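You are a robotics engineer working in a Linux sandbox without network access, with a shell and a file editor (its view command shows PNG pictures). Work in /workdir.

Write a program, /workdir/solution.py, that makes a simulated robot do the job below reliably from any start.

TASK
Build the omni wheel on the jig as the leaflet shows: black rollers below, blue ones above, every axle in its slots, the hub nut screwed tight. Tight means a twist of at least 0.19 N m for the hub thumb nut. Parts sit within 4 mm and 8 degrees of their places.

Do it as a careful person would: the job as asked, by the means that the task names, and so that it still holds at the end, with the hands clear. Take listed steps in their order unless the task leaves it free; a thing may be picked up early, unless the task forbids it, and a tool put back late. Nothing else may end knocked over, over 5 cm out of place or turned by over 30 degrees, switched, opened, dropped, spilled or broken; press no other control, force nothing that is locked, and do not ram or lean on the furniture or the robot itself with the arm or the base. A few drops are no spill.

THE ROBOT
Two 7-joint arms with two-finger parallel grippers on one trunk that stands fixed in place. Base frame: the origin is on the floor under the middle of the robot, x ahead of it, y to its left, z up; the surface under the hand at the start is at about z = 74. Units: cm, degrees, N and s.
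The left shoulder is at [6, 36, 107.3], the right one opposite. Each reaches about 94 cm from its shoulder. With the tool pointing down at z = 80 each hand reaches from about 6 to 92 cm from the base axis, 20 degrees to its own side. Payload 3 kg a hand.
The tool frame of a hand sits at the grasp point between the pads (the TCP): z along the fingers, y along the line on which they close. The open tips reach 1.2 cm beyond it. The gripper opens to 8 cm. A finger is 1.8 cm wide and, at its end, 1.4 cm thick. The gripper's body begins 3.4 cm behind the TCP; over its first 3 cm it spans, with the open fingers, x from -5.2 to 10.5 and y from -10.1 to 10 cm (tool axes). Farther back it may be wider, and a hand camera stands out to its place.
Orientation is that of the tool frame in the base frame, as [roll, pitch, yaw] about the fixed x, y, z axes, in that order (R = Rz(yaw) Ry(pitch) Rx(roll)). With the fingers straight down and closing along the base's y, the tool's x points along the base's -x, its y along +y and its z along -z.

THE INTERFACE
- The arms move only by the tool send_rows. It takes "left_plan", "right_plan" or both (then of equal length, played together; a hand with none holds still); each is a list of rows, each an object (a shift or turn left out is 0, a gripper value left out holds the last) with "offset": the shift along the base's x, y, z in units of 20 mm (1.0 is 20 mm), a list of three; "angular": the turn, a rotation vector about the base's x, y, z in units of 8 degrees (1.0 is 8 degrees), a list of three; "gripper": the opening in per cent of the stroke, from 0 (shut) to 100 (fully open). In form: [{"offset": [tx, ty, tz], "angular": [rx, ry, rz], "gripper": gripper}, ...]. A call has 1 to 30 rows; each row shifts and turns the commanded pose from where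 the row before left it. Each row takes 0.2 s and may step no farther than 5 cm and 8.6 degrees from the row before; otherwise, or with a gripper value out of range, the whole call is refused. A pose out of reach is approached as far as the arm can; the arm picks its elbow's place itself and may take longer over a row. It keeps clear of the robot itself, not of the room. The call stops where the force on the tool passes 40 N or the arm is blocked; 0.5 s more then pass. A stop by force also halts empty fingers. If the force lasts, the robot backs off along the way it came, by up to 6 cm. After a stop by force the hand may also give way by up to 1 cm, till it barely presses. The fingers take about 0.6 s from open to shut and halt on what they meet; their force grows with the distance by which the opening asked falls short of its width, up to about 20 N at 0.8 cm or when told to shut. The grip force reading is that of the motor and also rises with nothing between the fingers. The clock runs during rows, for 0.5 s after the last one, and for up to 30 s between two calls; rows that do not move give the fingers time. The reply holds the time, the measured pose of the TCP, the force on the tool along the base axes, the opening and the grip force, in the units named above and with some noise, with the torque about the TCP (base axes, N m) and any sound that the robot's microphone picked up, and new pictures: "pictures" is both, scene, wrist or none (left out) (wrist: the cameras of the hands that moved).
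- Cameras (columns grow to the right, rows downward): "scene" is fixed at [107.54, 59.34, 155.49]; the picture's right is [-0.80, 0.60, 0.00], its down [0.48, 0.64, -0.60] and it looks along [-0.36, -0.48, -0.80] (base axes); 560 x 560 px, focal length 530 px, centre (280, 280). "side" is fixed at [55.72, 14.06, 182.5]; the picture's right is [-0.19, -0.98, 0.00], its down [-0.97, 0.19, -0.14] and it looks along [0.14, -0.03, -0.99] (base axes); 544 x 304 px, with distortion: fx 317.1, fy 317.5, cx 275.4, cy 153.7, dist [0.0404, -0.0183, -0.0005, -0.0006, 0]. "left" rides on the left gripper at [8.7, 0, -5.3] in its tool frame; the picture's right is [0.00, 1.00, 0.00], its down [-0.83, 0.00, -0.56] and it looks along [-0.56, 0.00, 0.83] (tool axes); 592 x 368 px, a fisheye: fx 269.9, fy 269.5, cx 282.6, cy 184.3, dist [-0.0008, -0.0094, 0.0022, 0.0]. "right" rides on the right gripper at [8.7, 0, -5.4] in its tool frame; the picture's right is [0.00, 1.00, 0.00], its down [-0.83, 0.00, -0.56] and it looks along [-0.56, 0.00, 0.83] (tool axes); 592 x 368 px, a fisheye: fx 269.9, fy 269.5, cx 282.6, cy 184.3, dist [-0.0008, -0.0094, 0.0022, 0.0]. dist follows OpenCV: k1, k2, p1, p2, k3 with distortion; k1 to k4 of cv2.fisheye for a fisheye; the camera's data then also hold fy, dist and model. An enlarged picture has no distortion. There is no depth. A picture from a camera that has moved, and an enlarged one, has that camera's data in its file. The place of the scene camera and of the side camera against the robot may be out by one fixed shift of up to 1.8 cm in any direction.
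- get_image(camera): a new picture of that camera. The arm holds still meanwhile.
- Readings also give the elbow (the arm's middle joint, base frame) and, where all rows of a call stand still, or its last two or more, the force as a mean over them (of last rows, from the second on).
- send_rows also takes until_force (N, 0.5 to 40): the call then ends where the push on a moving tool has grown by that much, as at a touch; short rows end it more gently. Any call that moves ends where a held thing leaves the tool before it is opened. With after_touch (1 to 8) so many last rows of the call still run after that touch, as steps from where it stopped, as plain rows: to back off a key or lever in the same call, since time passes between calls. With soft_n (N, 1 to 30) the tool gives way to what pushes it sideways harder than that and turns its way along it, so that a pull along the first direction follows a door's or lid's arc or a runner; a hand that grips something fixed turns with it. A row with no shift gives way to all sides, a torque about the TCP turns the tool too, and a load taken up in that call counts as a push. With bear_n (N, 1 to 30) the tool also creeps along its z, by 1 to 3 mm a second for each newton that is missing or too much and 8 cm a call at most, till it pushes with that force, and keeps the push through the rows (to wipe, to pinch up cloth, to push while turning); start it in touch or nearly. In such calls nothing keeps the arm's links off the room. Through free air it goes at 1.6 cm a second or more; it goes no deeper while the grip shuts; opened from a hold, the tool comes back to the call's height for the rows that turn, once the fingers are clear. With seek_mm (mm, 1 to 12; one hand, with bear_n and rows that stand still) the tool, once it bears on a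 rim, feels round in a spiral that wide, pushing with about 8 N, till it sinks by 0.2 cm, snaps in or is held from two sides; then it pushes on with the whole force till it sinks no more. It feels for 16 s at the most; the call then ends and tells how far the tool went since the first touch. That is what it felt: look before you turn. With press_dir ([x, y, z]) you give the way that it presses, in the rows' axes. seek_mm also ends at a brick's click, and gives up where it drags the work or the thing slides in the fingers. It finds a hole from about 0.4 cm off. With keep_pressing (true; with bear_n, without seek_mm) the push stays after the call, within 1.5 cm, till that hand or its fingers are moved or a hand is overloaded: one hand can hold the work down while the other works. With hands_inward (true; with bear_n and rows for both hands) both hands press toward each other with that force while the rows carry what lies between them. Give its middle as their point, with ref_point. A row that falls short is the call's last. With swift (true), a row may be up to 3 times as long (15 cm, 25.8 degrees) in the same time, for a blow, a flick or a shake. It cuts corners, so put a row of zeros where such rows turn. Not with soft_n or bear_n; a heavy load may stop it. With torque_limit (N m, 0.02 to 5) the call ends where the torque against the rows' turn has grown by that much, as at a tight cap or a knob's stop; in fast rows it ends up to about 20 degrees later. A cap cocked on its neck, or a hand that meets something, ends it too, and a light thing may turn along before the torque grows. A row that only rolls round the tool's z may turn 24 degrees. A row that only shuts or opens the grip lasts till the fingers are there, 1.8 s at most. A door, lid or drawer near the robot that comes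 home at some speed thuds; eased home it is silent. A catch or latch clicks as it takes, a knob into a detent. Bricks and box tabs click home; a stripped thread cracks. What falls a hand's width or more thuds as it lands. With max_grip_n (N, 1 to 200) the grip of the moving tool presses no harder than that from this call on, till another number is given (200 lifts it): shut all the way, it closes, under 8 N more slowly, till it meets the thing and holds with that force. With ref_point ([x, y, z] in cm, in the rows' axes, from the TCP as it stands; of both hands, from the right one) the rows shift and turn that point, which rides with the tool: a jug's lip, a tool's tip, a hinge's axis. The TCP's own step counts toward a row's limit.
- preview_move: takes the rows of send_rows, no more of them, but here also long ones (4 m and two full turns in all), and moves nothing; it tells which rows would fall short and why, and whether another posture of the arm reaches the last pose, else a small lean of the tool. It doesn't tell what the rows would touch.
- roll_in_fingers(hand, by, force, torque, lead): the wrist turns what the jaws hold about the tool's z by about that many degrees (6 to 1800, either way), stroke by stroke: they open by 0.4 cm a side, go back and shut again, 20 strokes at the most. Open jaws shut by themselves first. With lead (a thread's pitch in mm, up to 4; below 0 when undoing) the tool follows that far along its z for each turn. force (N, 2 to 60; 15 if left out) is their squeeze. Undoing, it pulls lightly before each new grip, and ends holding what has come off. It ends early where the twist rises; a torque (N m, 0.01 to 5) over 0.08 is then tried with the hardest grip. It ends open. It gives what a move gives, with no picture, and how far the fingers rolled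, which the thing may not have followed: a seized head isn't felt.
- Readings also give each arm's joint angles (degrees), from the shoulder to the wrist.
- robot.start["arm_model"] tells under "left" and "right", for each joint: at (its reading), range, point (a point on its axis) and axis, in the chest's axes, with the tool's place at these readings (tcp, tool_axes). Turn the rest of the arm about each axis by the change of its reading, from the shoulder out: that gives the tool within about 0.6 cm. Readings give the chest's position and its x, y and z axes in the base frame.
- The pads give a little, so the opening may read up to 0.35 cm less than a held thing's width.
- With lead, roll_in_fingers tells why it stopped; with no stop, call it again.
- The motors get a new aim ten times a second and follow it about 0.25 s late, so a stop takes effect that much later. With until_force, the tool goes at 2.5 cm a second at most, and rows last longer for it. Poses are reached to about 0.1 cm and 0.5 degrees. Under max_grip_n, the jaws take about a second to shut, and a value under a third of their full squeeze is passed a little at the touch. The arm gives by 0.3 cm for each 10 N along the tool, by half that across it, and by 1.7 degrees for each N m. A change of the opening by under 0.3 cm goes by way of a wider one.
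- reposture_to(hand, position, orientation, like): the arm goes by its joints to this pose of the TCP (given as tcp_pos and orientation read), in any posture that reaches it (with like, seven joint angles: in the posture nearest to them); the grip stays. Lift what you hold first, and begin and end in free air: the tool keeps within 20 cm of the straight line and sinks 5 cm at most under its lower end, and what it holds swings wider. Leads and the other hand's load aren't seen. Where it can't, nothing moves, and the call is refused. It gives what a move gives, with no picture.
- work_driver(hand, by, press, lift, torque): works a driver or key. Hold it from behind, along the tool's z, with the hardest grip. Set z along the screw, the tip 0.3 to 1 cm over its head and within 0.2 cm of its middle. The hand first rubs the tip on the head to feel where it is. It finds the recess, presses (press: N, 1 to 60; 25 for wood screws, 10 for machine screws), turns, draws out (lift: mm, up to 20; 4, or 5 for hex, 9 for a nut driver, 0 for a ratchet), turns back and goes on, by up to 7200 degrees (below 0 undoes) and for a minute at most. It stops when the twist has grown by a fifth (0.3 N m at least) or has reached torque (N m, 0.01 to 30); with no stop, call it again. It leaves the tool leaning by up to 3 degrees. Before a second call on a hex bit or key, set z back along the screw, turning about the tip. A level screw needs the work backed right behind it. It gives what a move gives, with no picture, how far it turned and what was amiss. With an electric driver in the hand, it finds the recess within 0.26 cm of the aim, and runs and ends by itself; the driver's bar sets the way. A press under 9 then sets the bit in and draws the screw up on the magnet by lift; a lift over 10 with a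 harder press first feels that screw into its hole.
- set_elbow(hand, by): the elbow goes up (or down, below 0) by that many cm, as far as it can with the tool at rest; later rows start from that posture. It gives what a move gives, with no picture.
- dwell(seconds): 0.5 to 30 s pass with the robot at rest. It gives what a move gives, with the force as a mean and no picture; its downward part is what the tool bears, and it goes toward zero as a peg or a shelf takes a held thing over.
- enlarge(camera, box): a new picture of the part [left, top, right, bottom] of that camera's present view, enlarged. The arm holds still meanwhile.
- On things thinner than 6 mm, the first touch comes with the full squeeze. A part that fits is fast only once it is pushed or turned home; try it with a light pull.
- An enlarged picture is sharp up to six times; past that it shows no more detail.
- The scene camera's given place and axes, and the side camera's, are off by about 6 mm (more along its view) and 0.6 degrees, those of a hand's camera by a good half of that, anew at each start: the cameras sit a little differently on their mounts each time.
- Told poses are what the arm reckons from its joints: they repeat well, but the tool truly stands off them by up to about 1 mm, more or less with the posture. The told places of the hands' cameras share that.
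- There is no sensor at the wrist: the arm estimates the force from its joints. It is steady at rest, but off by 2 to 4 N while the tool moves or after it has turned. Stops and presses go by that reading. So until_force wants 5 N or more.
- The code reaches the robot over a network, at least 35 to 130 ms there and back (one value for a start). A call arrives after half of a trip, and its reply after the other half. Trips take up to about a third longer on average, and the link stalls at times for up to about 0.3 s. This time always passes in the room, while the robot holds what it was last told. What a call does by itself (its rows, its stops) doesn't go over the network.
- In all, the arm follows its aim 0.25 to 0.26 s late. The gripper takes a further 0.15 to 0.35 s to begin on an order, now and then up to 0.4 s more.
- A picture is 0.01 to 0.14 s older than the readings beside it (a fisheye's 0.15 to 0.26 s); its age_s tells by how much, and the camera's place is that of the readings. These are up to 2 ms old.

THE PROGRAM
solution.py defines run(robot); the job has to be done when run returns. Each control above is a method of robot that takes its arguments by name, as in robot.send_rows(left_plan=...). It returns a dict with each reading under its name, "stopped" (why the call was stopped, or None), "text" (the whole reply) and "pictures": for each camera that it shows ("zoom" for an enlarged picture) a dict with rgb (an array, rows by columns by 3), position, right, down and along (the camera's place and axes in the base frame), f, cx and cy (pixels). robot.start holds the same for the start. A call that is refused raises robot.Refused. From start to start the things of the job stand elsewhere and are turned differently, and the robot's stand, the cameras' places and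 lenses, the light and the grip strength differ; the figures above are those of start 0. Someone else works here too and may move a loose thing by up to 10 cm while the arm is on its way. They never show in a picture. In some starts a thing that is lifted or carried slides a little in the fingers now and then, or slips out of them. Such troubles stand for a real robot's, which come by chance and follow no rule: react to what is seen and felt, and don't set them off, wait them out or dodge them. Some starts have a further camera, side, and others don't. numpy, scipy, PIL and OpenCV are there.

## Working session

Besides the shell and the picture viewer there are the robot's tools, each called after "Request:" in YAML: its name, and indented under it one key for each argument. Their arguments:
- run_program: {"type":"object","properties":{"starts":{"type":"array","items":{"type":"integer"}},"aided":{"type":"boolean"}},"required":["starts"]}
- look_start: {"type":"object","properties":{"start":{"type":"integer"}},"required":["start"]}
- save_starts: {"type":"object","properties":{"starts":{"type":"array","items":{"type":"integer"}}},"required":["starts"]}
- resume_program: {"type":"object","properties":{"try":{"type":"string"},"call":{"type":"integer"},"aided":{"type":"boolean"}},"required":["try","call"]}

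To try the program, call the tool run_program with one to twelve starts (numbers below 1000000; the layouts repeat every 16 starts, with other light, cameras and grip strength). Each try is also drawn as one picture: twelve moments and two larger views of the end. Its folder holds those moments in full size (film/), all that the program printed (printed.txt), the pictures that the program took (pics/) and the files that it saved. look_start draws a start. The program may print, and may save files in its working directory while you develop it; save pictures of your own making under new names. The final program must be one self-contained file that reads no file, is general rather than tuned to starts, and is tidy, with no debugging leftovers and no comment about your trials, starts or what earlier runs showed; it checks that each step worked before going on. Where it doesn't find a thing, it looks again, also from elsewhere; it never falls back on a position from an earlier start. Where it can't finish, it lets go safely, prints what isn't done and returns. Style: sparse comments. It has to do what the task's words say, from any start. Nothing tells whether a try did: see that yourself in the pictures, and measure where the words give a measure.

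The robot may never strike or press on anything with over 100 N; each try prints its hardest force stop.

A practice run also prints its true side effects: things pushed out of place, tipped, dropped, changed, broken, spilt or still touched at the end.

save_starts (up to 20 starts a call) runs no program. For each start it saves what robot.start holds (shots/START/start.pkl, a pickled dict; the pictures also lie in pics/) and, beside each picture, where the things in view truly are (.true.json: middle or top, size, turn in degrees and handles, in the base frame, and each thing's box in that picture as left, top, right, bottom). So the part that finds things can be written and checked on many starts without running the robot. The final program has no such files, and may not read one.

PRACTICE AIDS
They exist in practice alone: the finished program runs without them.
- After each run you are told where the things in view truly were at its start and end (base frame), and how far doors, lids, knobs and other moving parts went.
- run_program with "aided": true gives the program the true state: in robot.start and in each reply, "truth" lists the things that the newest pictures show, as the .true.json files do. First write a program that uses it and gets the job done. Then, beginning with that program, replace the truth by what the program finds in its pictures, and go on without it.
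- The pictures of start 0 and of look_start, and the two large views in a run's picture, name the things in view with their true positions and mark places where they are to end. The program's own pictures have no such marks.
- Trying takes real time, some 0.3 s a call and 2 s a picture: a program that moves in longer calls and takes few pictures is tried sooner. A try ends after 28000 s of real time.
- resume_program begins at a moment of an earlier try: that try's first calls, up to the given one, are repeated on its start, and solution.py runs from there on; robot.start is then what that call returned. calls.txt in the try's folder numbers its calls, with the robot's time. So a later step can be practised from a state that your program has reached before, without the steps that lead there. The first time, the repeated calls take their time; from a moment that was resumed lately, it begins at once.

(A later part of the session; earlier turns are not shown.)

```bash
cd /workdir; sed -n 50,75p src/b_vision.py; cat src/c_arms.py src/d_plans.py src/e_bench.py
```

```text
        """Pixels to a cm at that point."""
        return self.focal / max((point - self.eye[:3, 3]) @ self.eye[:3, 2], 1)

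    def shows(self, pixels):
        return ((pixels > 3) & (pixels < self.size - 4)).all(-1)

    def pick(self, image, pixels):
        cell = np.clip(pixels + .5, 0, self.size - 1).astype(int)
        values = image[cell[..., 1], cell[..., 0]]
        values[~self.shows(pixels)] = 0
        return values

    def table_tint(self):
        """The middle tint of the greener spots on the table."""
        pixels = self.project(table_grid(1, (58, 90), (-50, 50)))
        tints = self.pick(self.tints, pixels[self.shows(pixels)])
        return np.median(tints[tints[:, 0] < np.percentile(tints[:, 0], 60)], 0)

    def coloured(self, colour):
        return cv2.inRange(self.tints, *(np.array(COLOURS[colour]) + self.ground)) > 0

    def painted(self, thing, others):
        """For each point on the thing's top that is in sight, whether it has the thing's colour."""
        points = apply(thing.pose, thing.shape.tops)
        points = points[self.clear(points + (0, 0, .1), [thing] + others)]
        return self.pick(self.coloured(thing.colour), self.project(points))

# ---------------------------------------------------------------- arms

DOWN = rigid(turn=(0, 180, 0))


class Arm:
    """One arm: what it can reach, its moves and its camera."""
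    SPAN, WRIST, CRANK = 71.93, 20.7, 8.8

    def __init__(self, robot, name):
        self.robot, self.name = robot, name
        self.side = 1 if name == "left" else -1
        start = robot.start
        self.shoulder = np.array(start["chest position"]) + start["arm_model"][name]["point"][0]
        self.read(start)
        self.aim, self.hold = self.pose, 0
        lens = start["pictures"][name]
        self.lens = lens["f"], np.array([lens["cx"], lens["cy"]])
        self.camera = inv(self.pose) @ camera_pose(lens)
        self.mount, self.ground = np.eye(4), None

    def read(self, reply):
        self.pose = rigid(reply[self.name + "_tcp_pos"])
        self.pose[:3, :3] = Rotation.from_euler("xyz", reply[self.name + "_orientation"], degrees=True).as_matrix()
        self.width = reply[self.name + "_grip_width"]
        self.torque = np.array(reply[self.name + "_ft_torque"])
        self.joints = reply[self.name + "_joint angles"]

    def attitude(self, pose):
        """Place, lean and roll of a tool pose; the roll is counted from the middle of the last joint's range."""
        axis = np.cross((0, 0, -1), pose[:3, 2])
        lean = unit(axis) * tilt_of(pose @ DOWN)
        heading = self.heading(pose[:3, 3])
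        return np.r_[pose[:3, 3], lean[:2], wrap(yaw_of(rigid(turn=-lean) @ pose @ DOWN) - heading)]

    def heading(self, place):
        way = place - self.shoulder
        return np.degrees(np.arctan2(way[1], way[0])) - 45 * self.side

    def posed(self, attitude):
        return rigid(attitude[:3], (*attitude[3:5], 0)) @ spin(attitude[5] + self.heading(attitude[:3])) @ DOWN

    def slack(self, pose):
        """How much farther the arm could stretch at that pose."""
        way = pose[:3, 3] - self.WRIST * pose[:3, 2] - self.shoulder
        along = way @ pose[:3, 2]
        return self.SPAN - np.hypot(along, norm(way - along * pose[:3, 2]) - self.CRANK)

    def reaches(self, pose, spare=1):
        return self.slack(pose) > .6 * spare and abs(self.attitude(pose)[5]) < 152 - 7 * spare

    def within(self, pose):
        """The pose, drawn toward the shoulder if it is out of reach."""
        while self.slack(pose) < .5:
            pose = rigid(.2 * unit(self.shoulder - pose[:3, 3]) * (1, 1, .1)) @ pose
        return pose

    def between(self, start, end, step, ease=True):
        """Poses up to the end, no farther apart than the step or than a row may turn."""
        a, b = self.attitude(start), self.attitude(end)
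        distance = norm(b[:3] - a[:3])
        count = int(distance / step) + 1
        while True:
            paces = np.r_[.3, np.ones(count), .5, .2] if ease and (count > 1 or distance > .5) else np.ones(count)
            poses = [self.posed(a + (b - a) * share) for share in np.cumsum(paces) / paces.sum()]
            if max(norm(turn_of(p @ inv(q))) for p, q in zip(poses, [start] + poses)) < 8.3:
                return poses
            count += 1

    def follow(self, poses, width=None, first=0, **options):
        """Sends the tool through the poses, one a row; the fingers act from row `first`. Returns whether it stopped."""
        steps = zip([self.aim] + poses, poses)
        rows = [{"offset": list((b[:3, 3] - a[:3, 3]) / 2), "angular": list(turn_of(b @ inv(a)) / 8)} for a, b in steps]
        if width is not None:
            self.hold = 0
            for row in rows[first:]:
                row["gripper"] = float(np.clip(width / .08, 0, 100))
        for k in range(0, len(rows), 30):
            reply = self.robot.send_rows(**{self.name + "_plan": rows[k:k + 30]}, **options)
            self.read(reply)
            self.aim = poses[k:k + 30][-1]
            error = inv(self.aim) @ self.pose
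            stopped = bool(reply["stopped"]) or norm(error[:3, 3]) > 1.6 or norm(turn_of(error)) > 5
            if stopped:
                self.aim = self.pose
            if self.width < self.hold - .5:
                self.hold = 0
                raise Trouble("a part slipped from the %s hand" % self.name)
            if stopped:
                return True
        return False

    def move(self, *goals, step=4, width=None):
        """A move through free air. The aim is then drawn toward the reading, as it drifts."""
        legs = [self.between(start, goal, step) for start, goal in zip((self.aim, *goals), goals)]
        if self.follow(sum(legs, []) + legs[-1][-1:], width, len(legs[0])):
            raise Trouble("the %s hand was stopped on its way" % self.name)
        error = inv(self.aim) @ self.pose
        self.aim = self.aim @ rigid(.6 * error[:3, 3], .4 * turn_of(error))

    def feel(self, goal, force, step=.3):
        """A slow move that ends at a touch. Returns whether there was one."""
        return self.follow(self.between(self.aim, goal, step, ease=False), until_force=force)

    def turn(self, point, angle, pace=8, lead=0, **options):
        """Goes round the upright line through the point, rising by the lead for each full turn."""
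        angles = np.linspace(0, angle, int(abs(angle) / pace) + 2)[1:]
        return self.follow([up(lead * a / 360) @ about(point, a) @ self.aim for a in angles], **options)

    def grip(self, width):
        self.follow([self.aim], width)
        self.hold = 0 if width else self.width

    def twisted(self):
        return abs(self.joints[2]) > 70

    def untwist(self):
        """Takes the same pose with the elbow straight up."""
        angles = Rotation.from_matrix(self.pose[:3, :3]).as_euler("xyz", degrees=True)
        self.read(self.robot.reposture_to(hand=self.name, position=list(self.pose[:3, 3]), orientation=list(angles),
                                          like=[-25, 15, 0, 110, 0, 50, -25]))
        self.aim = self.pose

    def looking_at(self, point, distance, roll=0, lean=0):
        """The tool pose from which the camera sees the point straight ahead; unrolled, it looks from the shoulder."""
        pose = rigid(turn=(0, lean, 0)) @ spin(self.heading(point) + (45 + roll) * self.side) @ DOWN
        return self.within(rigid(point - apply(pose @ self.camera, np.array([0, 0, distance]))) @ pose)

    def look(self, points, margin=1.15):
        """An enlarged picture that takes in the points."""
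        local = apply(inv(self.pose @ self.camera @ self.mount), np.asarray(points))
        flat = np.clip(local[:, :2] / np.maximum(local[:, 2:], 1), -1.3, 1.3)
        middle, half = (flat.max(0) + flat.min(0)) / 2, max(np.ptp(flat, axis=0).max() / 2 * margin, .2)
        ends = middle + [(-half, 0), (half, 0)]
        ends = self.lens[1] + self.lens[0] * unit(ends) * np.arctan(norm(ends, axis=1))[:, None]
        row = np.clip(ends[:, 1].mean(), 10, 358)
        box = np.clip(ends[0, 0], 0, 560), row - 10, np.clip(ends[1, 0], 32, 592), row + 10
        picture = self.robot.enlarge(camera=self.name, box=[int(x) for x in box])["pictures"]["zoom"]
        view = View(picture, self)
        self.ground = view.ground
        return view


# ---------------------------------------------------------------- grasps and clearance

Grip = collections.namedtuple("Grip", "pose shut wide cost")
Plan = collections.namedtuple("Plan", "cost arm grip take put")
MARGINS = np.array([.1] * 6 + [.25, .25, .4, .6, .6, .8])
NOTHING = np.zeros((0, 3))


def grips(places, yaw, leans, shut, wide, cost=0):
    """Tool poses in a part's frame. The fingers lean about the line on which they close."""
    return [Grip(spin(yaw) @ rigid(place, (0, lean, 0)) @ DOWN, shut, wide, cost + abs(lean) / 10)
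            for place in places for lean in leans]


LEANS = 0, 10, -10, 20, -20, 30, 40, 48
GRIPS = {
    HUB: grips([(0, 0, 6)], 30, LEANS, 2.4, 4) + grips([(0, 0, 7.4)], 30, LEANS, 2.4, 4, .4)
    + grips([(0, 0, 7.7)], 30, LEANS, 2.4, 4, .8)
    + grips([(-.4, 0, 6), (-.7, 0, 6.3)], 0, (-47, -50, -53, -56), 2.6, 4.2, 3) + grips([(0, 0, 4.5)], 0, (-103, 103), 2.6, 4.2, 3),
    RED: grips([(4.4, 0, 1.6), (-4.4, 0, 1.6)], 30, LEANS, 1.2, 2.3),
    WHITE: grips([(4.4, 0, 2.3), (-4.4, 0, 2.3)], 0, LEANS, 1.2, 2.3) + grips([(4.4, 0, 2.8), (-4.4, 0, 2.8)], 0, LEANS, 1.2, 2.3, 1)
    + grips([(4.2, 0, 3.05), (-4.2, 0, 3.05)], 0, LEANS, 1.2, 2.3, 5),
    COVER: grips([(0, 0, 1.6)], 0, LEANS, 5.4, 6.8),
    NUT: grips([(0, 0, 1.7)], 0, LEANS, 4.2, 5.8),
    ROLLER: grips([(0, 0, .3)], 0, (0,), 2.4, 3.1) + grips([(0, 0, .4), (.8, 0, .4), (-.8, 0, .4)], 0, (0, 20, -20, 40, -40), 2.3, 3.1, 11)
    + grips([(0, 0, .4)], 90, (0,), 5.2, 6.2, 12) + grips([(0, 0, .9)], 0, (0,), 2.4, 3, 13) + grips([(0, 0, 1.55)], 90, (0,), 3.8, 4.7, 14),
}


def twins(shape, pose):
    """The poses in which the shape looks as it does in this one."""
    if shape is ROLLER:
        pose = pose @ rigid(turn=(np.degrees(np.arctan2(-pose[2, 1], pose[2, 2])), 0, 0))
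        return [pose @ spin(yaw) @ rigid(turn=(roll, 0, 0)) for yaw in (0, 180) for roll in range(-32, 33, 4)]
    return [pose @ spin(yaw) for yaw in range(0, 360, 15 if shape is NUT else shape.period)]


def backed(tool, distance):
    return tool @ up(-distance)


def room(tool, width, points):
    """How far the gripper stays outside its margins from the table and the points."""
    boxes = gripper_boxes(width)
    rise = tool[2, :3]
    lowest = tool[2, 3] + np.minimum(boxes[:, 0] * rise, boxes[:, 1] * rise).sum(1)
    least = (lowest - TABLE - MARGINS).min()
    local = apply(inv(tool), points)
    near = (abs(local) < (13, 12, 26)).all(1)
    local, height = local[near], points[near, 2]
    for (low, high), bottom, margin in zip(boxes, lowest, MARGINS):
        close = local[height > bottom - 2]
        if len(close):
            gap = np.maximum(low - close, close - high)
            least = min(least, (norm(np.maximum(gap, 0), axis=1) + np.minimum(gap.max(1), 0)).min() - margin)
    return least


def strain(arm, tool):
    """How awkward a pose is for the arm."""
    if not arm.reaches(tool) or tilt_of(tool @ DOWN) > 62:
        return np.inf
    roll = abs(arm.attitude(tool)[5])
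    return tilt_of(tool @ DOWN) / 20 + max(2 - arm.slack(tool), 0) + roll / 300 + max(roll - 120, 0) / 30


def fits(tool, width, points, least=0):
    """Whether there is room to come to the pose along the fingers and to leave it upward."""
    return all(room(at, width, points) > least for at in (tool, backed(tool, 1.5), backed(tool, 4), up(2) @ tool))


def span(arm, tool, width, point, points):
    """How far the tool can go round the upright line through the point, clockwise and the other way."""
    def free(angle):
        turned = about(point, angle) @ tool
        return arm.reaches(turned) and room(turned, width, points) > 0

    return [way * len(list(itertools.takewhile(free, way * np.arange(1, 30)))) for way in (-10, 10)]


def easiest(arm, grip, poses, points, limit=np.inf):
    """Of the poses that a part may be taken as having, the one where this grip suits best. A narrow fit costs more."""
    strains = [strain(arm, pose @ grip.pose) for pose in poses]
    options = [(cost + more, k, least) for k, cost in enumerate(strains) for more, least in ((0, 0), (6, -.2))]
    for cost, k, least in sorted(option for option in options if option[0] < limit):
        if fits(poses[k] @ grip.pose, grip.wide, points, least):
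            return cost, poses[k]
    return np.inf, None


def best_plan(arms, shape, start, seats, points, limit, load=NOTHING):
    """The arm and grip that take a part, with its load, to one of the seats most easily and below the limit."""
    best, near = Plan(limit, None, None, None, None), np.vstack([points, load])
    takes, puts = twins(shape, start), [twin for seat in seats for twin in twins(shape, seat)]
    for grip, arm in itertools.product(sorted(GRIPS[shape], key=lambda grip: grip.cost), arms):
        if grip.cost < best.cost:
            first, take = easiest(arm, grip, takes, near, best.cost - grip.cost)
            if take is not None:
                second, put = easiest(arm, grip, puts, points, best.cost - grip.cost - first)
                if put is not None:
                    best = Plan(grip.cost + first + second, arm, grip, take, put)
    return best if best.arm else None

# ---------------------------------------------------------------- the bench

# How far to search for a thing and how far it may be off: shifts and turns.
ON_TABLE = (1, 1, 0, 0, 0, 12), (1, 1, .06, .2, .2, 6)
ASKEW = (.8, .8, 0, 0, 0, 10), (1, 1, .15, 2, 2, 6)
BOLTED = (.4, .4, 0, 0, 0, 0), (.3, .3, .1, .2, .2, 1)
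ON_HUB = (.4, .4, .3, 3, 3, 2), (.3, .3, .2, 1.5, 1.5, 2)
IN_SEAT = (.3, .3, .3, 0, 0, 3), (.2, .2, .3, 3, 3, 3)
ON_THREAD = (.2, .2, .3, 0, 0, 22), (.1, .1, .3, 2, 2, 8)
IN_HAND = (.7, 0, .7, 0, 12, 0), (.4, .08, .4, 1, 8, 1.5)
FAIR = .4


class Bench:
    """Knows what stands where, and moves the arms among it."""

    def __init__(self, robot):
        self.arms = [Arm(robot, name) for name in HANDS]
        self.things, self.clutter, self.floor = [], NOTHING, None

    def riders(self, thing):
        return [other for other in self.things if other.rides(thing)]

    def load(self, thing):
        return np.vstack([NOTHING] + [rider.cloud() for rider in self.riders(thing)])

    def obstacles(self, *moving):
        staying = [t for t in self.things if not any(t is carrier or t.rides(carrier) for carrier in moving)]
        return np.vstack([self.clutter] + [thing.cloud() for thing in staying])

    def route(self, arm, goal, width=0):
        """The lowest way up, over and down on which the hand and its load stay clear."""
        points, width = self.obstacles(arm), max(width, arm.width)
        load = [apply(inv(arm.pose), thin(thing.cloud(), 400)) for thing in self.riders(arm)]
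        tree = cKDTree(points if load else np.zeros((1, 3)))

        def clear(tool):
            carried = apply(tool, np.vstack(load or [[0, 0, -9]]))
            return room(tool, width, points) > .7 and carried[:, 2].min() > TABLE + 3.2 and tree.query(carried)[0].min() > 1.1

        lowest = max(arm.aim[2, 3], goal[2, 3], 0 if load else TABLE + 13)
        for height in np.arange(lowest, max(lowest + 1, 116)):
            corners = [arm.within(up(height - pose[2, 3]) @ pose) for pose in (arm.aim, goal)]
            if all(clear(tool) for tool in arm.between(*corners, 1.5, ease=False)):
                return [*corners, arm.within(goal)]
        raise Trouble("no clear way for the %s hand" % arm.name)

    def way_out(self, thing):
        """The shortest slide, just off the ground, after which nothing overhangs the thing."""
        cloud, points = thing.cloud(), self.obstacles(thing)
        roof, around = cKDTree(points[points[:, 2] > cloud[:, 2].max() + .3, :2]), cKDTree(points)
        for distance, way in itertools.product(np.arange(0, 8, .5), circle(1, 16)):
            slide = np.r_[distance * way, .3]
            if roof.query(cloud[:, :2] + slide[:2])[0].min() > .5:
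                if not distance or all(around.query(cloud + slide * (k, k, 1))[0].min() > .3 for k in (.5, 1)):
                    return slide
        return np.array([0, 0, .3])

    def park(self, arm):
        spot = rigid((61, 62 * arm.side, 100)) @ DOWN
        if norm(arm.aim[:3, 3] - spot[:3, 3]) > 1:
            arm.move(*self.route(arm, spot))
        if arm.twisted():
            arm.move(up(12) @ spot)
            arm.untwist()
            arm.move(spot)

    def go(self, arm, goal, width=None):
        for other in self.arms:
            if other is not arm or arm.twisted() and not self.riders(arm):
                self.park(other)
        arm.move(*self.route(arm, goal, width or 0), width=width)

    def overview(self, x=62, height=100):
        views = []
        for arm in self.arms:
            for y in (36 * arm.side, 10 * arm.side):
                self.go(arm, rigid((x, y, height)) @ DOWN, 8)
                views.append(arm.look([(far, y + side, TABLE) for far in (58, 98) for side in (-22, 22)], 1))
        return views

    def look_round(self, place, radius, rolls=(50, -50)):
        """Pictures of what lies within the radius of a place, one for each roll of the nearer hand."""
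        arm, points, views = min(self.arms, key=lambda arm: norm(place - arm.shoulder)), self.obstacles(), []
        for roll in rolls:
            tool = arm.looking_at(place, 14 + radius, roll)
            while room(tool, 8, points) < 1.5:
                tool = arm.within(rigid((-.5, 0, 1)) @ tool)
            self.go(arm, tool, 8)
            views.append(arm.look(place + np.c_[circle(radius, 8), np.zeros(8)], 1))
        return views

    def calibrate(self, arm, rack):
        """Finds how the camera sits on the hand, from four sides of a rack. Returns the poorest match."""
        middle, start, views = rack.centre(), rack.pose, []
        for roll, lean in ((70, 0), (0, 20), (-70, 0), (-160, -20)):
            self.go(arm, arm.looking_at(middle + (3, 0, 0), 24, roll, lean))
            view = arm.look(middle + np.array([(0, 13, 0), (0, -13, 0), (14, 0, 0), (-4, 0, 0)]), 1)
            for span in ((1.5, 1.5, .75, 0, 0, 2), (.36, .36, .36, 0, 0, .7)):
                seek([view], rack, self.things, rack.frame(), span)
            fit([view], {rack: (rack.frame(), (1, 1, 1, 1, 1, 3))}, self.things, (.15, .12, .08, .08))
            view.eye, rack.pose = start @ inv(rack.pose) @ view.eye, start
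            views.append(view)
        spread = {rack: (rack.frame(), (1, 1, .1, .05, .05, 3))}
        arm.mount = fit(views, spread, self.things, (.1, .1, .08, .08, .06, .06), arm.mount)
        return min(edge_match([view], rack, self.things) for view in views)

    def locate(self, view, thing, span, spread):
        """Corrects a pose from one picture, searching ever wider. Returns the match, or 0 if the thing isn't seen."""
        start, frame = thing.pose, view.tool if thing.on is view.arm else thing.frame()
        best = FAIR, 0, start
        for width in range(3):
            thing.pose = start
            seek([view], thing, self.things, frame, width * np.array(span))
            fit([view], {thing: (frame, spread)}, self.things, (.15, .12, .08, .06, .06))
            match = edge_match([view], thing, self.things)
            best = max(best, (match - .04 * width, match, thing.pose), key=lambda found: found[0])
            if match > .75:
                break
        _, match, thing.pose = best
        return match
```

```bash
cd /workdir; cat src/f_job.py
```

```text
# ---------------------------------------------------------------- the job

Step = collections.namedtuple("Step", "parts base seats")

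# How high over its seat a part stands when the tight fit begins, and from how high it may be let go.
FITS = {HUB: (1.6, .25), RED: (5.3, .25), WHITE: (3.9, .25), COVER: (1.4, .25), ROLLER: (1.4, .5)}
HEIGHTS = {JIG: 0, HUB: 1.5, RED: 3.6, WHITE: 5, COVER: 7.5}
LOWER_SEATS = [spin(60 * k) @ rigid((6.4, 0, .95), (0, 0, 90)) for k in range(6)]
UPPER_SEATS = [spin(60 * k + 30) @ rigid((6.4, 0, 2.05), (0, 0, 90)) for k in range(6)]
HUB_SEAT = up(1.5) @ spin(30)
EASY = 5.5
PITCH, TWIST, TIGHT = .15, .4, .3


def offset(thing, seat):
    """How far the thing is from the seat: sideways, upward and in degrees."""
    error = inv(seat) @ thing.pose
    angle = np.degrees(np.arccos(min(abs(error[0, 0]), 1))) if thing.shape is ROLLER else tilt_of(error)
    shift = thing.pose[:3, 3] - seat[:3, 3]
    return norm(shift[:2]), shift[2], angle


def sits(thing, seat, slack=1):
    sideways, rise, angle = offset(thing, seat)
    return sideways < .35 * slack and -1.5 < rise < .25 * slack and angle < 4.5 * slack


def snapped(thing, seat):
    """The seat as the thing that sits in it takes it up."""
    return seat if thing.shape is ROLLER else up(seat[2, 3]) @ spin(yaw_of(thing.local))


class Job(Bench):
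    def __init__(self, robot):
        super().__init__(robot)
        self.jig, self.hub = Thing("jig", JIG, "grey"), Thing("hub", HUB, "pale")
        self.red, self.white = Thing("red plate", RED, "red"), Thing("white plate", WHITE, "pale")
        self.cover, self.nut = Thing("cover", COVER, "yellow"), Thing("nut", NUT, "black")
        self.racks = [Thing(colour + " rollers' rack", FULL_RACK, colour) for colour in ("black", "blue")]
        self.rollers = [[Thing(rack.colour + " roller", ROLLER, rack.colour, seat, rack) for seat in RACK_SEATS] for rack in self.racks]
        self.steps = [
            Step([self.hub], self.jig, [HUB_SEAT]), Step([self.red], self.hub, [up(2.1)]),
            Step(self.rollers[0], self.red, LOWER_SEATS), Step([self.white], self.red, [up(1.4)]),
            Step(self.rollers[1], self.white, UPPER_SEATS), Step([self.cover], self.white, [up(2.5)]),
            Step([self.nut], self.cover, [up(2.7)])]
        self.tight = False

    # ------------------------------------------------------------ getting to know the bench

    def survey(self):
        wanted, views = [self.red, self.cover, self.racks[1], self.jig, self.racks[0], self.white, self.hub, self.nut], []
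        for x, height in ((62, 100), (68, 104), (58, 96)):
            views += self.overview(x, height)
            self.floor = Floor(views)
            for thing in wanted:
                if thing not in self.things and find(views, thing, self.things, self.floor) > .45:
                    thing.pose = level(thing.pose)
                    self.things.append(thing)
            missing = [thing for thing in wanted if thing not in self.things]
            if not missing:
                break
        else:
            raise Trouble("the %s wasn't found" % missing[0].name)
        self.clutter = self.floor.clutter(views, self.things)
        for arm in self.arms[::-1]:
            racks = sorted(self.racks, key=lambda rack: norm(rack.centre() - arm.shoulder))
            if not any(self.calibrate(arm, rack) > FAIR for rack in racks):
                raise Trouble("the %s camera's pictures don't agree" % arm.name)
        for view in views:
            view.eye = view.told @ view.arm.mount
        for thing in (self.red, self.cover, self.jig, self.white, self.hub, self.nut):
            view = max(views, key=lambda view: len(view.edges(thing, self.things)[0]) * view.scale(thing.centre()))
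            self.locate(view, thing, *ON_TABLE)
            thing.pose = level(thing.pose)
        self.floor = Floor(views)
        self.clutter = self.floor.clutter(views, self.things)
        for rack, rollers in zip(self.racks, self.rollers):
            rack.shape = RACK
            self.things += rollers
        self.read_socket()

    def read_socket(self):
        """The jig's foot is square, so only a close look tells how its hexagon is turned."""
        votes = np.zeros(2)
        for roll in (0, 50, -50):
            view, = self.look_round(self.jig.centre(), 7, [roll])
            self.locate(view, self.jig, *ON_TABLE)
            votes += [edge_match([view], Thing("socket", SOCKET, "grey", self.jig.pose @ spin(yaw)), []) for yaw in (0, 90)]
            if np.ptp(votes) > .15:
                break
        self.jig.pose = level(self.jig.pose @ spin(90 * votes.argmax()))

    # ------------------------------------------------------------ handling a part

    def take(self, thing, plan):
        """Picks the thing up. Returns False if a close look calls for another plan."""
        arm, grip = plan.arm, plan.grip
        hold = inv(thing.pose) @ plan.take @ grip.pose
        self.go(arm, backed(thing.pose @ hold, 4), grip.wide)
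        if self.locate(arm.look(thing.cloud()), thing, *(ASKEW if thing.stray else ON_TABLE)) < .45:
            self.lose(thing, "isn't where it was")
        tool = thing.pose @ hold
        if norm(tool[:3, 3] - backed(arm.pose, -4)[:3, 3]) > 1 or not arm.reaches(tool, .5):
            return False
        arm.move(backed(tool, 2.6), step=1.5)
        if arm.feel(tool, 12, .5):
            self.lose(thing, "can't be reached by the fingers")
        arm.grip(0)
        if abs(arm.width - grip.shut) > .5:
            self.lose(thing, "wasn't gripped")
        slide = self.way_out(thing)
        thing.rest_on(arm)
        thing.stray = False
        thing.pose = rigid(arm.pose[:3, 1] * ((arm.pose[:3, 3] - tool[:3, 3]) @ arm.pose[:3, 1])) @ thing.pose
        arm.move(*([up(.3) @ arm.aim, rigid(slide) @ arm.aim] if slide[:2].any() else []), rigid((*slide[:2], 2)) @ arm.aim, step=1)
        return True

    def forget(self, thing):
        thing.rest_on(None)
        if not self.riders(thing):
            self.things.remove(thing)

    def lose(self, thing, reason):
        self.forget(thing)
        raise Trouble("the %s %s" % (thing.name, reason))

    def picture(self, arm, thing, base, seat):
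        """A picture of the thing and its seat, in which the base is measured."""
        place = (base.pose @ seat)[:3, 3]
        base = self.jig if base is self.hub else base
        near = base.cloud()
        view = arm.look(np.vstack([thing.cloud(), near[norm(near[:, :2] - place[:2], axis=1) < 6]]))
        base.pose = level(base.pose, TABLE + HEIGHTS[base.shape])
        self.locate(view, base, *(BOLTED if base is self.jig else ON_HUB))
        return view

    def sight(self, thing, base, seat):
        """Measures the held thing and its base in one picture."""
        self.locate(self.picture(thing.on, thing, base, seat), thing, *IN_HAND)

    def over(self, thing, base, seat, height):
        """The tool pose that holds the thing so high over its seat."""
        arm = thing.on
        tool = up(height) @ level(base.pose, base.pose[2, 3]) @ seat @ inv(thing.local)
        if not arm.reaches(tool, 0) or room(tool, arm.width, self.obstacles(arm)) < -.4:
            raise Trouble("the %s has shifted in the fingers" % thing.name)
        return tool

    def release(self, arm, width):
        arm.grip(width)
        arm.move(arm.within(backed(arm.aim, 4)), step=1.2)

    def put(self, thing, plan, base, seat):
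        """Lowers the held thing into its seat and lets go."""
        arm, (entry, slack) = plan.arm, FITS[thing.shape]
        for attempt, nudge in enumerate((0, 0, .12, -.12, 0)):
            arm.move(self.over(thing, base, seat, entry + .6), step=1)
            self.sight(thing, base, seat)
            aim = seat @ rigid((nudge, 0, 0))
            arm.move(self.over(thing, base, aim, entry + .3))
            arm.feel(self.over(thing, base, aim, slack - .4), 8 + 2 * attempt + 6 * (thing is self.hub))
            self.sight(thing, base, seat)
            if offset(thing, base.pose @ seat)[1] < slack:
                break
        else:
            raise Trouble("the %s doesn't go into its seat" % thing.name)
        thing.on, thing.local = base, seat
        self.release(arm, plan.grip.wide)
        if not self.locate(self.picture(arm, thing, base, seat), thing, *IN_SEAT) or not sits(thing, base.pose @ seat):
            self.lose(thing, "isn't in its seat")
        thing.local = snapped(thing, seat)

    def set_down(self, thing, pose, width):
        arm = thing.on
        self.go(arm, up(3) @ pose @ inv(thing.local))
        self.locate(arm.look(thing.cloud()), thing, *IN_HAND)
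        arm.feel(up(-.1) @ pose @ inv(thing.local), 8, .4)
        thing.on, thing.local = None, pose
        self.release(arm, width)

    # ------------------------------------------------------------ the nut

    def start_nut(self, plan, seat):
        """Sets the nut on the tip of the thread and turns it as far as one grip allows."""
        arm, nut, cover = plan.arm, self.nut, self.cover
        low, high = span(arm, self.over(nut, cover, seat, 0), plan.grip.wide, cover.pose[:3, 3], self.obstacles(nut))
        seat = seat @ spin(high)
        self.go(arm, self.over(nut, cover, seat, 2.2))
        for height in (.6, .3):
            self.sight(nut, cover, seat)
            arm.move(self.over(nut, cover, seat, height), step=1)
        arm.feel(self.over(nut, cover, seat, -.35), 8)
        arm.turn(nut.pose[:3, 3], low - high, lead=PITCH, torque_limit=TWIST)
        nut.rest_on(cover)
        arm.aim = arm.pose
        self.release(arm, plan.grip.wide)

    def thread_left(self, arm):
        """Measures the nut on the thread. Returns how far it stands over the cover."""
        nut = self.nut
        view = self.picture(arm, nut, self.cover, up(1.5))
        nut.local = snapped(nut, nut.local)
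        if not self.locate(view, nut, *ON_THREAD) or not sits(nut, self.cover.pose @ up(2.7), 1.5):
            self.lose(nut, "isn't on the thread")
        return nut.local[2, 3] - 1.5

    def screw(self):
        """Screws the nut down stroke by stroke, till it holds against the twist."""
        nut, points, options = self.nut, self.obstacles(self.nut), []
        for arm, grip in itertools.product(self.arms, GRIPS[NUT]):
            _, pose = easiest(arm, grip, twins(NUT, self.cover.pose @ up(1.5)), points)
            if pose is not None:
                low, high = span(arm, pose @ grip.pose, grip.wide, pose[:3, 3], points)
                options.append((grip.cost + (low - high) / 50, arm, grip, yaw_of(pose) + high, high - low))
        if not options:
            raise Trouble("the nut is out of reach")
        _, arm, grip, yaw, stroke = min(options, key=lambda option: option[0])
        self.go(arm, backed(rigid(nut.pose[:3, 3], (0, 0, yaw)) @ grip.pose, 3), grip.wide)
        twist = 0
        for _ in range(14 * 360 // max(stroke, 60)):
            left = self.thread_left(arm)
            if twist > TIGHT and left < .4:
                return self.release(arm, grip.wide)
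            axis, start = nut.pose[:3, 3], rigid(nut.pose[:3, 3], (0, 0, yaw)) @ grip.pose
            arm.move(start, step=1)
            arm.grip(0)
            if left > .95:
                arm.follow([up(-.3) @ arm.aim])
            stopped = arm.turn(axis, 45 * (left < .25) - stroke, lead=PITCH, torque_limit=TWIST)
            arm.aim = arm.pose
            arm.grip(grip.wide)
            if stopped or left < .25:
                twist = self.tighten(arm, grip.wide, min(45, stroke - wrap(yaw_of(start @ inv(arm.aim)) - 170) - 170))
            arm.turn(axis, wrap(yaw_of(start @ inv(arm.aim)) - 170) + 170)
        raise Trouble("the nut doesn't run down its thread")

    def tighten(self, arm, width, angle):
        """Creeps on with the nut by up to the angle. Returns the twist that it bore when it was let go."""
        idle = arm.torque[2]
        arm.grip(0)
        for _ in range(int(angle / 3)):
            arm.turn(self.nut.pose[:3, 3], -3, lead=PITCH)
            if arm.torque[2] - idle > TWIST:
                break
        held = arm.torque[2]
        arm.grip(width)
        return held - arm.torque[2]

    # ------------------------------------------------------------ choosing the next move

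    def plan(self, things, seats):
        best = None, None
        for thing in things:
            limit = best[0].cost if best[0] else EASY * (1 + thing.relayed)
            plan = best_plan(self.arms, thing.shape, thing.pose, seats, self.obstacles(thing), limit, self.load(thing))
            if plan:
                best = plan, thing
        return best

    def free_spots(self, thing, radius, near):
        """Open places on the table with that much room, those near the point first."""
        spots, chosen = table_grid(1, (56, 86), (-44, 50)), []
        gaps = cKDTree(self.obstacles(thing)[:, :2]).query(spots[:, :2])[0] - radius
        for spot in spots[np.argsort(-gaps)][:max((gaps > 1).sum(), 1)]:
            if all(norm(spot - other) > 5 for other in chosen):
                chosen.append(spot)
        return sorted(chosen, key=lambda spot: norm(spot - near))

    def stopover(self, thing, stops, most):
        """The plan to the best of the stops; each is a pose and where the thing has to go from there."""
        points, load, best, limit = self.obstacles(thing), self.load(thing), None, 60
        for pose, goals in stops:
            onward = best_plan(self.arms, thing.shape, pose, goals, points, min(limit / 2, most))
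            plan = onward and best_plan(self.arms, thing.shape, thing.pose, [pose], points, limit - 2 * onward.cost, load)
            if plan:
                best, limit = plan, plan.cost + 2 * onward.cost - .5
        return best

    def relay(self, thing, seats):
        """Moves the thing to a free spot from which it can be brought to its seat."""
        shape, near = thing.shape, seats[0][:3, 3] - (10, 0, 0)
        spots = self.free_spots(thing, shape.radius, near)[:20]
        stops = [(rigid(spot, (0, 0, yaw)) @ shape.rest, seats) for spot in spots for yaw in (0, shape.period / 2)]
        plan = self.stopover(thing, stops, 2 * EASY)
        if not plan and shape is HUB:
            spots = self.free_spots(thing, LYING_HUB.radius, near)[:8]
            stops = [(rigid(spot, (0, 0, yaw)) @ LYING, [rigid(spot)]) for spot in spots for yaw in range(0, 360, 45)]
            plan = self.stopover(thing, stops, 4 * EASY)
        if not plan:
            self.lose(thing, "is out of reach")
        pose = plan.put @ inv(plan.take) @ thing.pose
        if self.take(thing, plan):
            self.set_down(thing, pose, plan.grip.wide)
            thing.relayed, thing.stray = True, shape is HUB and tilt_of(pose) > 45

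    def turn_wheel(self, easy, free):
        """Lifts the hub and sets it back turned, so that empty slots come to where they are easy to fill."""
        hub, jig, options = self.hub, self.jig, []
        around, wheel = self.obstacles(hub), self.load(hub)
        for arm, grip, pose in itertools.product(self.arms, GRIPS[HUB], twins(HUB, hub.pose)):
            tool = pose @ grip.pose
            if grip.cost < 2.5 and arm.reaches(tool) and fits(tool, grip.wide, np.vstack([around, wheel])):
                low, high = span(arm, tool, grip.wide, hub.pose[:3, 3], around)
                for steps in range(-(-low // 60), high // 60 + 1):
                    left = sum(not easy[(k + steps) % 6] for k in free)
                    if left < len(free):
                        options.append((Plan(6 * left + grip.cost + abs(steps) / 2 + strain(arm, tool), arm, grip, pose, None), steps))
        if not options:
            raise Trouble("the wheel can't be turned")
        plan, steps = min(options, key=lambda option: option[0].cost)
        seat = HUB_SEAT @ spin(60 * round((yaw_of(hub.local) - 30) / 60))
        if self.take(hub, plan):
            jig.pose = rigid((*(hub.pose - jig.pose)[:2, 3], 0)) @ jig.pose
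            self.sight(hub, jig, seat)
            plan.arm.move(self.over(hub, jig, seat, 2))
            if plan.arm.turn(hub.pose[:3, 3], 60 * steps, 6):
                raise Trouble("the wheel was stopped as it was turned")
            self.put(hub, plan, jig, seat @ spin(60 * steps))

    def free_seats(self, step):
        taken = [part.local[:3, 3] for part in step.parts if part.on is step.base]
        return [k for k, seat in enumerate(step.seats) if all(norm(place - seat[:3, 3]) > 2 for place in taken)]

    def advance(self, step):
        """Brings one of a step's parts to a seat, or prepares for that."""
        base, seats = step.base, [step.base.pose @ seat for seat in step.seats]
        loose, free = [part for part in step.parts if part.on is not base], self.free_seats(step)
        strays = [part for part in loose if part.stray]
        plan, thing = self.plan(strays or loose, [seats[k] for k in free])
        if plan:
            seat = inv(base.pose) @ plan.put @ inv(plan.take) @ thing.pose
            if not self.take(thing, plan):
                return
            if thing is self.nut:
                return self.start_nut(plan, seat)
            self.go(plan.arm, self.over(thing, base, seat, FITS[thing.shape][0] + 2.2))
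            self.sight(thing, base, seat)
            return self.put(thing, plan, base, seat)
        for roller in loose if len(seats) > 1 and not strays else ():
            points = self.obstacles(roller, *[part for part in step.parts if part.on is base])
            easy = [best_plan(self.arms, ROLLER, roller.pose, [seat], points, EASY - 1) is not None for seat in seats]
            if any(easy):
                return self.turn_wheel(easy, free)
        self.relay((strays or loose)[0], seats)

    # ------------------------------------------------------------ setbacks

    def set_aside(self, thing):
        arm, shape = thing.on, thing.shape
        spots = self.free_spots(thing, shape.radius, thing.centre())[:8]
        poses = [twin for spot in spots for yaw in (0, shape.period / 2) for twin in twins(shape, rigid(spot, (0, 0, yaw)) @ shape.rest)]
        grip = Grip(inv(thing.local), arm.width, arm.width + 1, 0)
        _, pose = easiest(arm, grip, poses, self.obstacles(thing))
        if pose is None:
            raise Trouble("no room to put the %s down" % thing.name)
        self.set_down(thing, pose, grip.wide)

    def lower_wheel(self, arm):
        """Turns the wheel, which may have slid in the fingers, square to the socket and lowers it."""
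        hub = self.hub
        self.trace_wheel([arm.look(self.top().cloud())])
        arm.turn(hub.pose[:3, 3], -wrap(yaw_of(inv(self.jig.pose @ HUB_SEAT) @ hub.pose), 60), 4)
        arm.feel(up(min(TABLE + 1.3 - hub.pose[2, 3], 0)) @ arm.aim, 10)

    def let_go(self, arm):
        """Empties the hand and backs it off."""
        for thing in [thing for thing in self.things if thing.on is arm]:
            arm.grip(0)
            if arm.width > .3 and self.riders(thing):
                self.lower_wheel(arm)
            elif arm.width > .3:
                self.set_aside(thing)
            self.forget(thing)
        if arm.hold > .3:
            arm.grip(arm.width + .9)
        if arm.pose[2, 3] < TABLE + 16:
            arm.move(arm.within(backed(arm.aim, 3)), step=1.2)

    def spot(self, views, thing):
        """Finds a lost part in the views, standing or, if it is the hub, lying."""
        best = 0, thing.pose
        for shape, inner in [(thing.shape, np.eye(4))] + [(LYING_HUB, LYING)] * (thing is self.hub):
            probe = Thing(thing.name, shape, thing.colour)
            if best[0] < .6:
                best = max(best, (find(views, probe, self.things, self.floor, True), probe.pose @ inner), key=lambda found: found[0])
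        merit, thing.pose = best
        return merit > FAIR

    def search(self, thing, step):
        """Looks for a lost part round its last place, then all over the table."""
        place = np.r_[thing.centre()[:2], TABLE + 1]
        for look in (lambda: self.look_round(place, 13), self.overview,
                     lambda: self.look_round(place, 16, (0, -110, 90)), lambda: self.overview(68, 104)):
            if self.spot(look(), thing):
                self.things.append(thing)
                if settle(self.look_round(thing.centre(), thing.shape.radius + 4), thing, self.things) > FAIR:
                    break
                self.things.remove(thing)
        else:
            raise Trouble("the %s is lost" % thing.name)
        self.clutter = self.clutter[cKDTree(thing.cloud()[:, :2]).query(self.clutter[:, :2])[0] > 1]
        thing.stray, thing.relayed = True, False
        for seat in [step.seats[k] for k in self.free_seats(step)]:
            if sits(thing, step.base.pose @ seat):
                thing.rest_on(step.base)
                thing.local, thing.stray = snapped(thing, thing.local if thing is self.nut else seat), False

    def top(self):
        """The uppermost plate on the hub, else the hub."""
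        return next((plate for plate in (self.cover, self.white, self.red) if plate.rides(self.hub)), self.hub)

    def trace_wheel(self, views):
        """Finds the hub, with all that is on it, by its uppermost plate. Returns whether it is seen."""
        top = self.top()
        expected, others = top.local, [thing for thing in self.things if thing is not top]
        seen = settle(views, top, others) > .55 or find(views, top, others, self.floor, True) > FAIR
        pose, top.local = top.pose, expected
        if seen:
            self.hub.pose = pose @ inv(top.pose) @ self.hub.pose
        return seen

    def inspect(self):
        """Checks that the hub sits in the jig and which of the open slots hold a roller."""
        hub, top = self.hub, self.top()
        views = self.look_round(top.centre(), 10)
        if not self.trace_wheel(views):
            self.lose(hub, "isn't seen on the jig")
        hub.stray = not sits(hub, self.jig.pose @ HUB_SEAT, 2)
        hub.rest_on(None if hub.stray else self.jig)
        if not hub.stray:
            pose, hub.local = top.pose, snapped(hub, HUB_SEAT)
            top.pose = pose
        for step in [step for step in self.steps if step.base is top and len(step.seats) > 1]:
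            seated = [roller for roller in step.parts if roller.on is top]
            others = [thing for thing in self.things if thing not in seated]
            probes = [Thing("roller", ROLLER, step.parts[0].colour, seat, top) for seat in step.seats]
            merits = [self.filled(views, probe, others) for probe in probes]
            for roller, k in zip(seated, np.argsort(merits)[::-1]):
                roller.local = step.seats[k]
                if merits[k] < FAIR:
                    self.forget(roller)

    def filled(self, views, probe, others):
        """How surely a roller lies in the probe's seat."""
        seat = probe.pose
        fit(views, {probe: (probe.frame(), IN_SEAT[1])}, others)
        return sits(probe, seat, 1.2) * edge_match(views, probe, others) * colour_match(views, probe, others)

    def gather(self):
        for step in self.steps:
            for part in step.parts:
                if part not in self.things:
                    self.search(part, step)

    def recover(self):
        for arm in self.arms:
            self.let_go(arm)
        self.gather()
        if self.hub.on is self.jig or self.riders(self.hub):
            self.inspect()
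            self.gather()

    # ------------------------------------------------------------ the whole

    def undone(self):
        return [step for step in self.steps if any(part.on is not step.base for part in step.parts)]

    def assemble(self):
        for _ in range(80):
            if not self.undone():
                return self.screw()
            step = self.undone()[0]
            self.advance(step)
            if len(step.parts) > 1 and step not in self.undone():
                self.inspect()
                self.gather()
        raise Trouble("the work doesn't get on")

    def build(self):
        self.survey()
        setbacks = collections.Counter()
        while not self.tight:
            try:
                if setbacks:
                    self.recover()
                self.assemble()
                self.tight = True
            except Trouble as trouble:
                setbacks[str(trouble)] += 1
                if setbacks[str(trouble)] > 3 or sum(setbacks.values()) > 15:
                    raise
                print("Setback:", trouble)

    def finish(self):
        """Leaves the hands empty and clear."""
        for arm in self.arms:
            try:
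                self.let_go(arm)
            except Trouble:
                arm.hold = 0
                arm.feel(up(TABLE - arm.aim[2, 3]) @ arm.aim, 8, .5)
                self.release(arm, arm.width + 1)
                self.things = [thing for thing in self.things if not thing.rides(arm)]
            self.park(arm)


def run(robot):
    job = Job(robot)
    try:
        job.build()
        print("The wheel is built and its nut is tight.")
    except (Trouble, robot.Refused) as trouble:
        names = [step.parts[0].name + "s" * (len(step.parts) > 1) for step in job.undone()]
        print("Stopped: %s. Not done: %s." % (trouble, ", ".join(names + ["tightening the nut"])))
    try:
        job.finish()
    except (Trouble, robot.Refused) as trouble:
        print("The hands aren't parked:", trouble)
```

```bash
cd /workdir; cat dev/log.py; cat tr.sh lg.sh ed.py build.py; ls runs/020_start34 | head -30; cat rnd.py
```

```text
import pickle, time, traceback, os
np.set_printoptions(precision=2, suppress=True, linewidth=200)
LOGF = open('log.txt', 'w'); NOW = [0]; PIC = [0]; CALLS = [0]; TRUTH = [None]; LAST = [None]
def log(*a): LOGF.write('%4d %6.1f ' % (CALLS[0], NOW[0]) + ' '.join(str(np.round(x, 2)) if isinstance(x, (float, np.floating, np.ndarray)) else str(x) for x in a) + '\n'); LOGF.flush()
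def p6(p): return np.r_[p[:3, 3], turn_of(p)].round(2)
def overlay(v, things, others, tag):
    im = np.uint8(v.rgb[:, :, ::-1]).copy()
    for t in things:
        P, A = v.edges(t, others)
        if len(P) == 0: continue
        X = apply(t.pose, P); n, off, w = v.measure(X, A @ t.pose[:3, :3].T, 4)
        for q, o, ww in zip(v.project(X), off, w):
            cv2.circle(im, tuple(int(x) for x in q * 16), 14, (0, 255, 0) if abs(o) < 1.5 and ww > .15 else (255, 0, 255), -1, cv2.LINE_AA, 4)
    cv2.imwrite('o%03d_%s.jpg' % (v.number, tag), im)
class Spy:
    def __init__(s, robot): s.r = robot; s.start = robot.start; s.Refused = robot.Refused
    def __getattr__(s, name):
        f = getattr(s.r, name)
        def call(**k):
            r = f(**k); CALLS[0] += 1; NOW[0] = r.get('time_s', NOW[0])
            if r.get('truth'): TRUTH[0] = r['truth']
            if r.get('stopped'): log('   STOP', name, r['stopped'])
            LAST[0] = r
            for line in r['text'].split('\n'):
                if line.split(':')[0].strip() in ('sound', 'heard') or 'sound' in line.lower(): log('   SOUND', line)
            if name in ('roll_in_fingers', 'preview_move'): log('   TEXT', ' | '.join(l for l in r['text'].split('\n') if not l.startswith(('left_', 'right_', 'chest'))))
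            return r
        return call
def hook(cls, name, before=None, after=None):
    f = getattr(cls, name)
    def g(self, *a, **k):
        s = before(self, *a, **k) if before else None
        r = f(self, *a, **k)
        if after: after(self, r, s, *a, **k)
        return r
    setattr(cls, name, g)
VIEWS = []
def _view(self, r, s, picture, arm):
    PIC[0] += 1; self.number = PIC[0]
    VIEWS.append(dict(picture={k: (v if k != 'rgb' else cv2.imencode('.png', v)[1]) for k, v in picture.items()}, mount=arm.mount, tool=arm.pose, width=arm.width, ground=self.ground, things=[(t.name, t.pose) for t in JOB[0].things], truth=TRUTH[0]))
hook(View, '__init__', after=_view)
JOB = [None]
hook(Bench, '__init__', before=lambda self, robot: JOB.__setitem__(0, self))
def _loc(self, r, s, view, thing, *a, **k):
    d = thing.pose[:3, 3] - s[:3, 3]
    log('  ', 'held' if thing.on is view.arm else 'locate', view.number, thing.name, 'match', float(r), 'moved', d, turn_of(thing.pose @ inv(s)), 'at', p6(thing.pose))
    view.fitted = getattr(view, 'fitted', []) + [thing]
    overlay(view, view.fitted[-2:], self.things, 'fit')
hook(Bench, 'locate', lambda self, view, thing, *a, **k: thing.pose, _loc)
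hook(Bench, 'calibrate', after=lambda self, r, s, arm, rack: log('calibrate', arm.name, float(r), p6(arm.mount), p6(rack.pose)))
hook(Bench, 'route', lambda self, *a: time.process_time(), lambda self, r, s, arm, goal, w=0: log('   route', arm.name, arm.attitude(goal).round(1), 'h', float(r[0][2, 3]), 'cpu', time.process_time() - s))
def _follow(self, r, s, poses, width=None, first=0, **k):
    if r and not LAST[0]['stopped']: log('SHORT', LAST[0]['text'][:300].replace('\n', ' | '))
    log('     follow', self.name, len(poses), width, k, 'err', self.pose[:3, 3] - poses[-1][:3, 3], turn_of(self.pose @ inv(poses[-1])), 'w', self.width, 'F', np.array(LAST[0][self.name + '_force']), 'T', self.torque, 'j3', self.joints[2])
hook(Arm, 'follow', after=_follow)
hook(Arm, 'untwist', lambda self: log('UNTWIST', self.joints), lambda self, r, s: log('UNTWISTED', self.joints))
def _plan(self, r, s, *a, **k):
    p, t = r
    log('plan', t and t.name, p and (p.arm.name, round(p.cost, 2), p.arm.attitude(p.take @ p.grip.pose).round(1), p.arm.attitude(p.put @ p.grip.pose).round(1)), 'cpu', time.process_time() - s)
hook(Job, 'plan', lambda self, *a, **k: time.process_time(), _plan)
hook(Job, 'stopover', after=lambda self, p, s, t, *a: log('STOPOVER', t.name, p and (p.arm.name, round(p.cost, 2), p.grip.shut, p.arm.attitude(p.take @ p.grip.pose).round(1), p.arm.attitude(p.put @ p.grip.pose).round(1))))
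def wrapf(name, after):
    f = globals()[name]
    def g(*a, **k):
        t = time.process_time(); r = f(*a, **k); after(r, time.process_time() - t, *a, **k); return r
    globals()[name] = g
import sys
def caller(n=3): return sys._getframe(n).f_code.co_name
wrapf('offset', lambda r, t, thing, seat: log('RESULT' if caller() == 'put' else 'SITS ' + caller(4), thing.name, np.array(r)))
def _found(tag):
    def after(r, t, views, thing, others, *a):
        if tag == 'settle' and caller() == 'find': return
        log(tag.upper(), [v.number for v in views], thing.name, 'lying' * (thing.shape is LYING_HUB), float(r), 'edge', float(edge_match(views, thing, others)), 'col', float(colour_match(views, thing, others)), p6(thing.pose), 'cpu', t)
        for v in views if caller() != 'survey' else (): overlay(v, [thing], others, tag)
    return after
wrapf('find', _found('find')); wrapf('settle', _found('settle'))
hook(Job, 'filled', after=lambda self, r, s, views, probe, others: log('FILLED', float(r), float(edge_match(views, probe, others)), float(colour_match(views, probe, others))))
hook(Job, 'read_socket', after=lambda self, r, s: log('socket', p6(self.jig.pose)))
for _n in ('turn_wheel', 'relay', 'recover', 'inspect', 'set_aside', 'lower_wheel', 'finish'): hook(Job, _n, lambda self, *a, _n=_n: log(_n.upper()))
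hook(Job, 'tighten', after=lambda self, r, s, *a: log('TWIST', r))
_T = Trouble.__init__
Trouble.__init__ = lambda self, *a: (log('TROUBLE', *a), _T(self, *a))[1]
SHARED = {n: v for n, v in list(globals().items()) if isinstance(v, Shape) or isinstance(v, type) and v.__module__ == __name__}
class Saver(pickle.Pickler):
    def persistent_id(s, o):
        if isinstance(o, Spy): return 'robot'
        if isinstance(o, View): return 'none'
        if isinstance(o, (Shape, type)): return next((n for n, v in SHARED.items() if v is o), None)
def snap(job):
    Saver(open('state_%d.pkl' % CALLS[0], 'wb'), 2).dump(job); log('SNAP', CALLS[0])
def restore(path, robot):
    class Loader(pickle.Unpickler):
        def persistent_load(s, n): return robot if n == 'robot' else None if n == 'none' else SHARED[n]
    job = JOB[0] = Loader(open(path, 'rb')).load(); CALLS[0] = int(path.split('_')[-1][:-4])
    return job
hook(Job, 'screw', lambda self: snap(self))
hook(Job, 'recover', lambda self: snap(self))
hook(Job, 'thread_left', after=lambda self, r, s, arm: log('LEFT', r, p6(self.nut.local)))
hook(Job, 'advance', lambda self, *a: snap(self))
_run = run
def main(robot): _run(robot)
def run(robot):
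    try: main(Spy(robot))
    except Exception: log(traceback.format_exc()); print(traceback.format_exc()[-130:])
    pickle.dump(VIEWS, open('views.pkl', 'wb'))
#!/bin/bash
# tr.sh run [before] [width] : the lines before the first trouble
grep -v "^  File\|^    [a-z~^]\|SNAP\|  route" runs/$1/log.txt | grep -m${4:-1} -B${2:-8} "TROUBLE" | sed 's/np.float64//g; s/array//g; s/  */ /g; s/\[ /[/g; s/the force on the tool changed.*//' | cut -c1-${3:-190}
#!/bin/bash
# lg.sh run from_pattern [n]
sed -n "/$2/,\$p" runs/$1/log.txt | grep -v "follow.* {} err\|  route\|File \|~~~\|^    [a-z]" | sed 's/np.float64//g; s/array//g; s/  */ /g; s/the force on the tool changed.*//; s/ T \[.*//; s/ at \[.*//' | cut -c1-${4:-170} | head -${3:-40}
def sub(path, old, new):
    s=open(path).read(); assert s.count(old)==1,(path,old,s.count(old)); open(path,'w').write(s.replace(old,new))
def cut(path, start, end, new):
    s=open(path).read(); a=s.index(start); b=s.index(end,a) if end else len(s); open(path,'w').write(s[:a]+new+s[b:])
A,B,C,D,E,F=['/workdir/src/'+n for n in ('a_geometry.py','b_vision.py','c_arms.py','d_plans.py','e_bench.py','f_job.py')]
import sys,glob
parts=sorted(glob.glob('/workdir/src/[a-y]_*.py'))
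txt=''.join(open(p).read() for p in parts).rstrip()+'\n'
open('/workdir/core.py','w').write(txt)
for t in sys.argv[1:]: txt+='\n\n'+open(t).read()
open('/workdir/solution.py','w').write(txt)
print(len(txt.splitlines()),'lines')
calls.txt
film
film.png
log.txt
o001_fit.jpg
o003_fit.jpg
o004_fit.jpg
o013_fit.jpg
o014_fit.jpg
o015_fit.jpg
o016_fit.jpg
o017_fit.jpg
o018_fit.jpg
o019_fit.jpg
o020_fit.jpg
o021_fit.jpg
o022_fit.jpg
o023_fit.jpg
o024_fit.jpg
o025_fit.jpg
o026_fit.jpg
o027_fit.jpg
o028_fit.jpg
o029_fit.jpg
o030_fit.jpg
o031_fit.jpg
o032_fit.jpg
o033_fit.jpg
o034_fit.jpg
o035_fit.jpg
from dry import *
import dry as DRY
def make(seed):
    g=np.random.default_rng(seed); base=LAY[int(g.integers(16))]; P=dict(base['poses']); j=P['jig'][:2,3]; C=base['clutter']
    pts=[apply(P['jig'],JIG.cloud),apply(P['blackrack'],RACK.cloud),apply(P['bluerack'],RACK.cloud)]; ct=cKDTree(C[:,:2])
    for n,sh,xs,ys in (('red',RED,(74,87),(13,24)),('white',WHITE,(75,89),(-23,-13)),('yellow',COVER,(67,87),(31,42)),('hub',HUB,(65,97),(-41,-5)),('nut',NUT,(60,94),(-42,-5))):
        tree=cKDTree(np.vstack(pts)[:,:2])
        for i in range(3000):
            p=rigid((g.uniform(*xs),j[1]+g.uniform(*ys),74),(0,0,g.uniform(0,360)))
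            if tree.query(p[:2,3])[0]>sh.radius+(.6 if sh.radius>5 else 2.5) and ct.query(p[:2,3])[0]>sh.radius+1.5: break
        else: p=base['poses'][n]
        P[n]=p; pts.append(apply(p,sh.cloud))
    P['jig']=P['jig']@spin(90*g.integers(2))
    return dict(poses=P,clutter=C)
if __name__=='__main__':
    LAY=DRY.LAY=dict(enumerate(LAY)) if isinstance(LAY,list) else LAY
    for seed in map(int,sys.argv[1:]):
        LAY[seed]=make(seed); DRY.LASTT.clear(); dry(seed)
```

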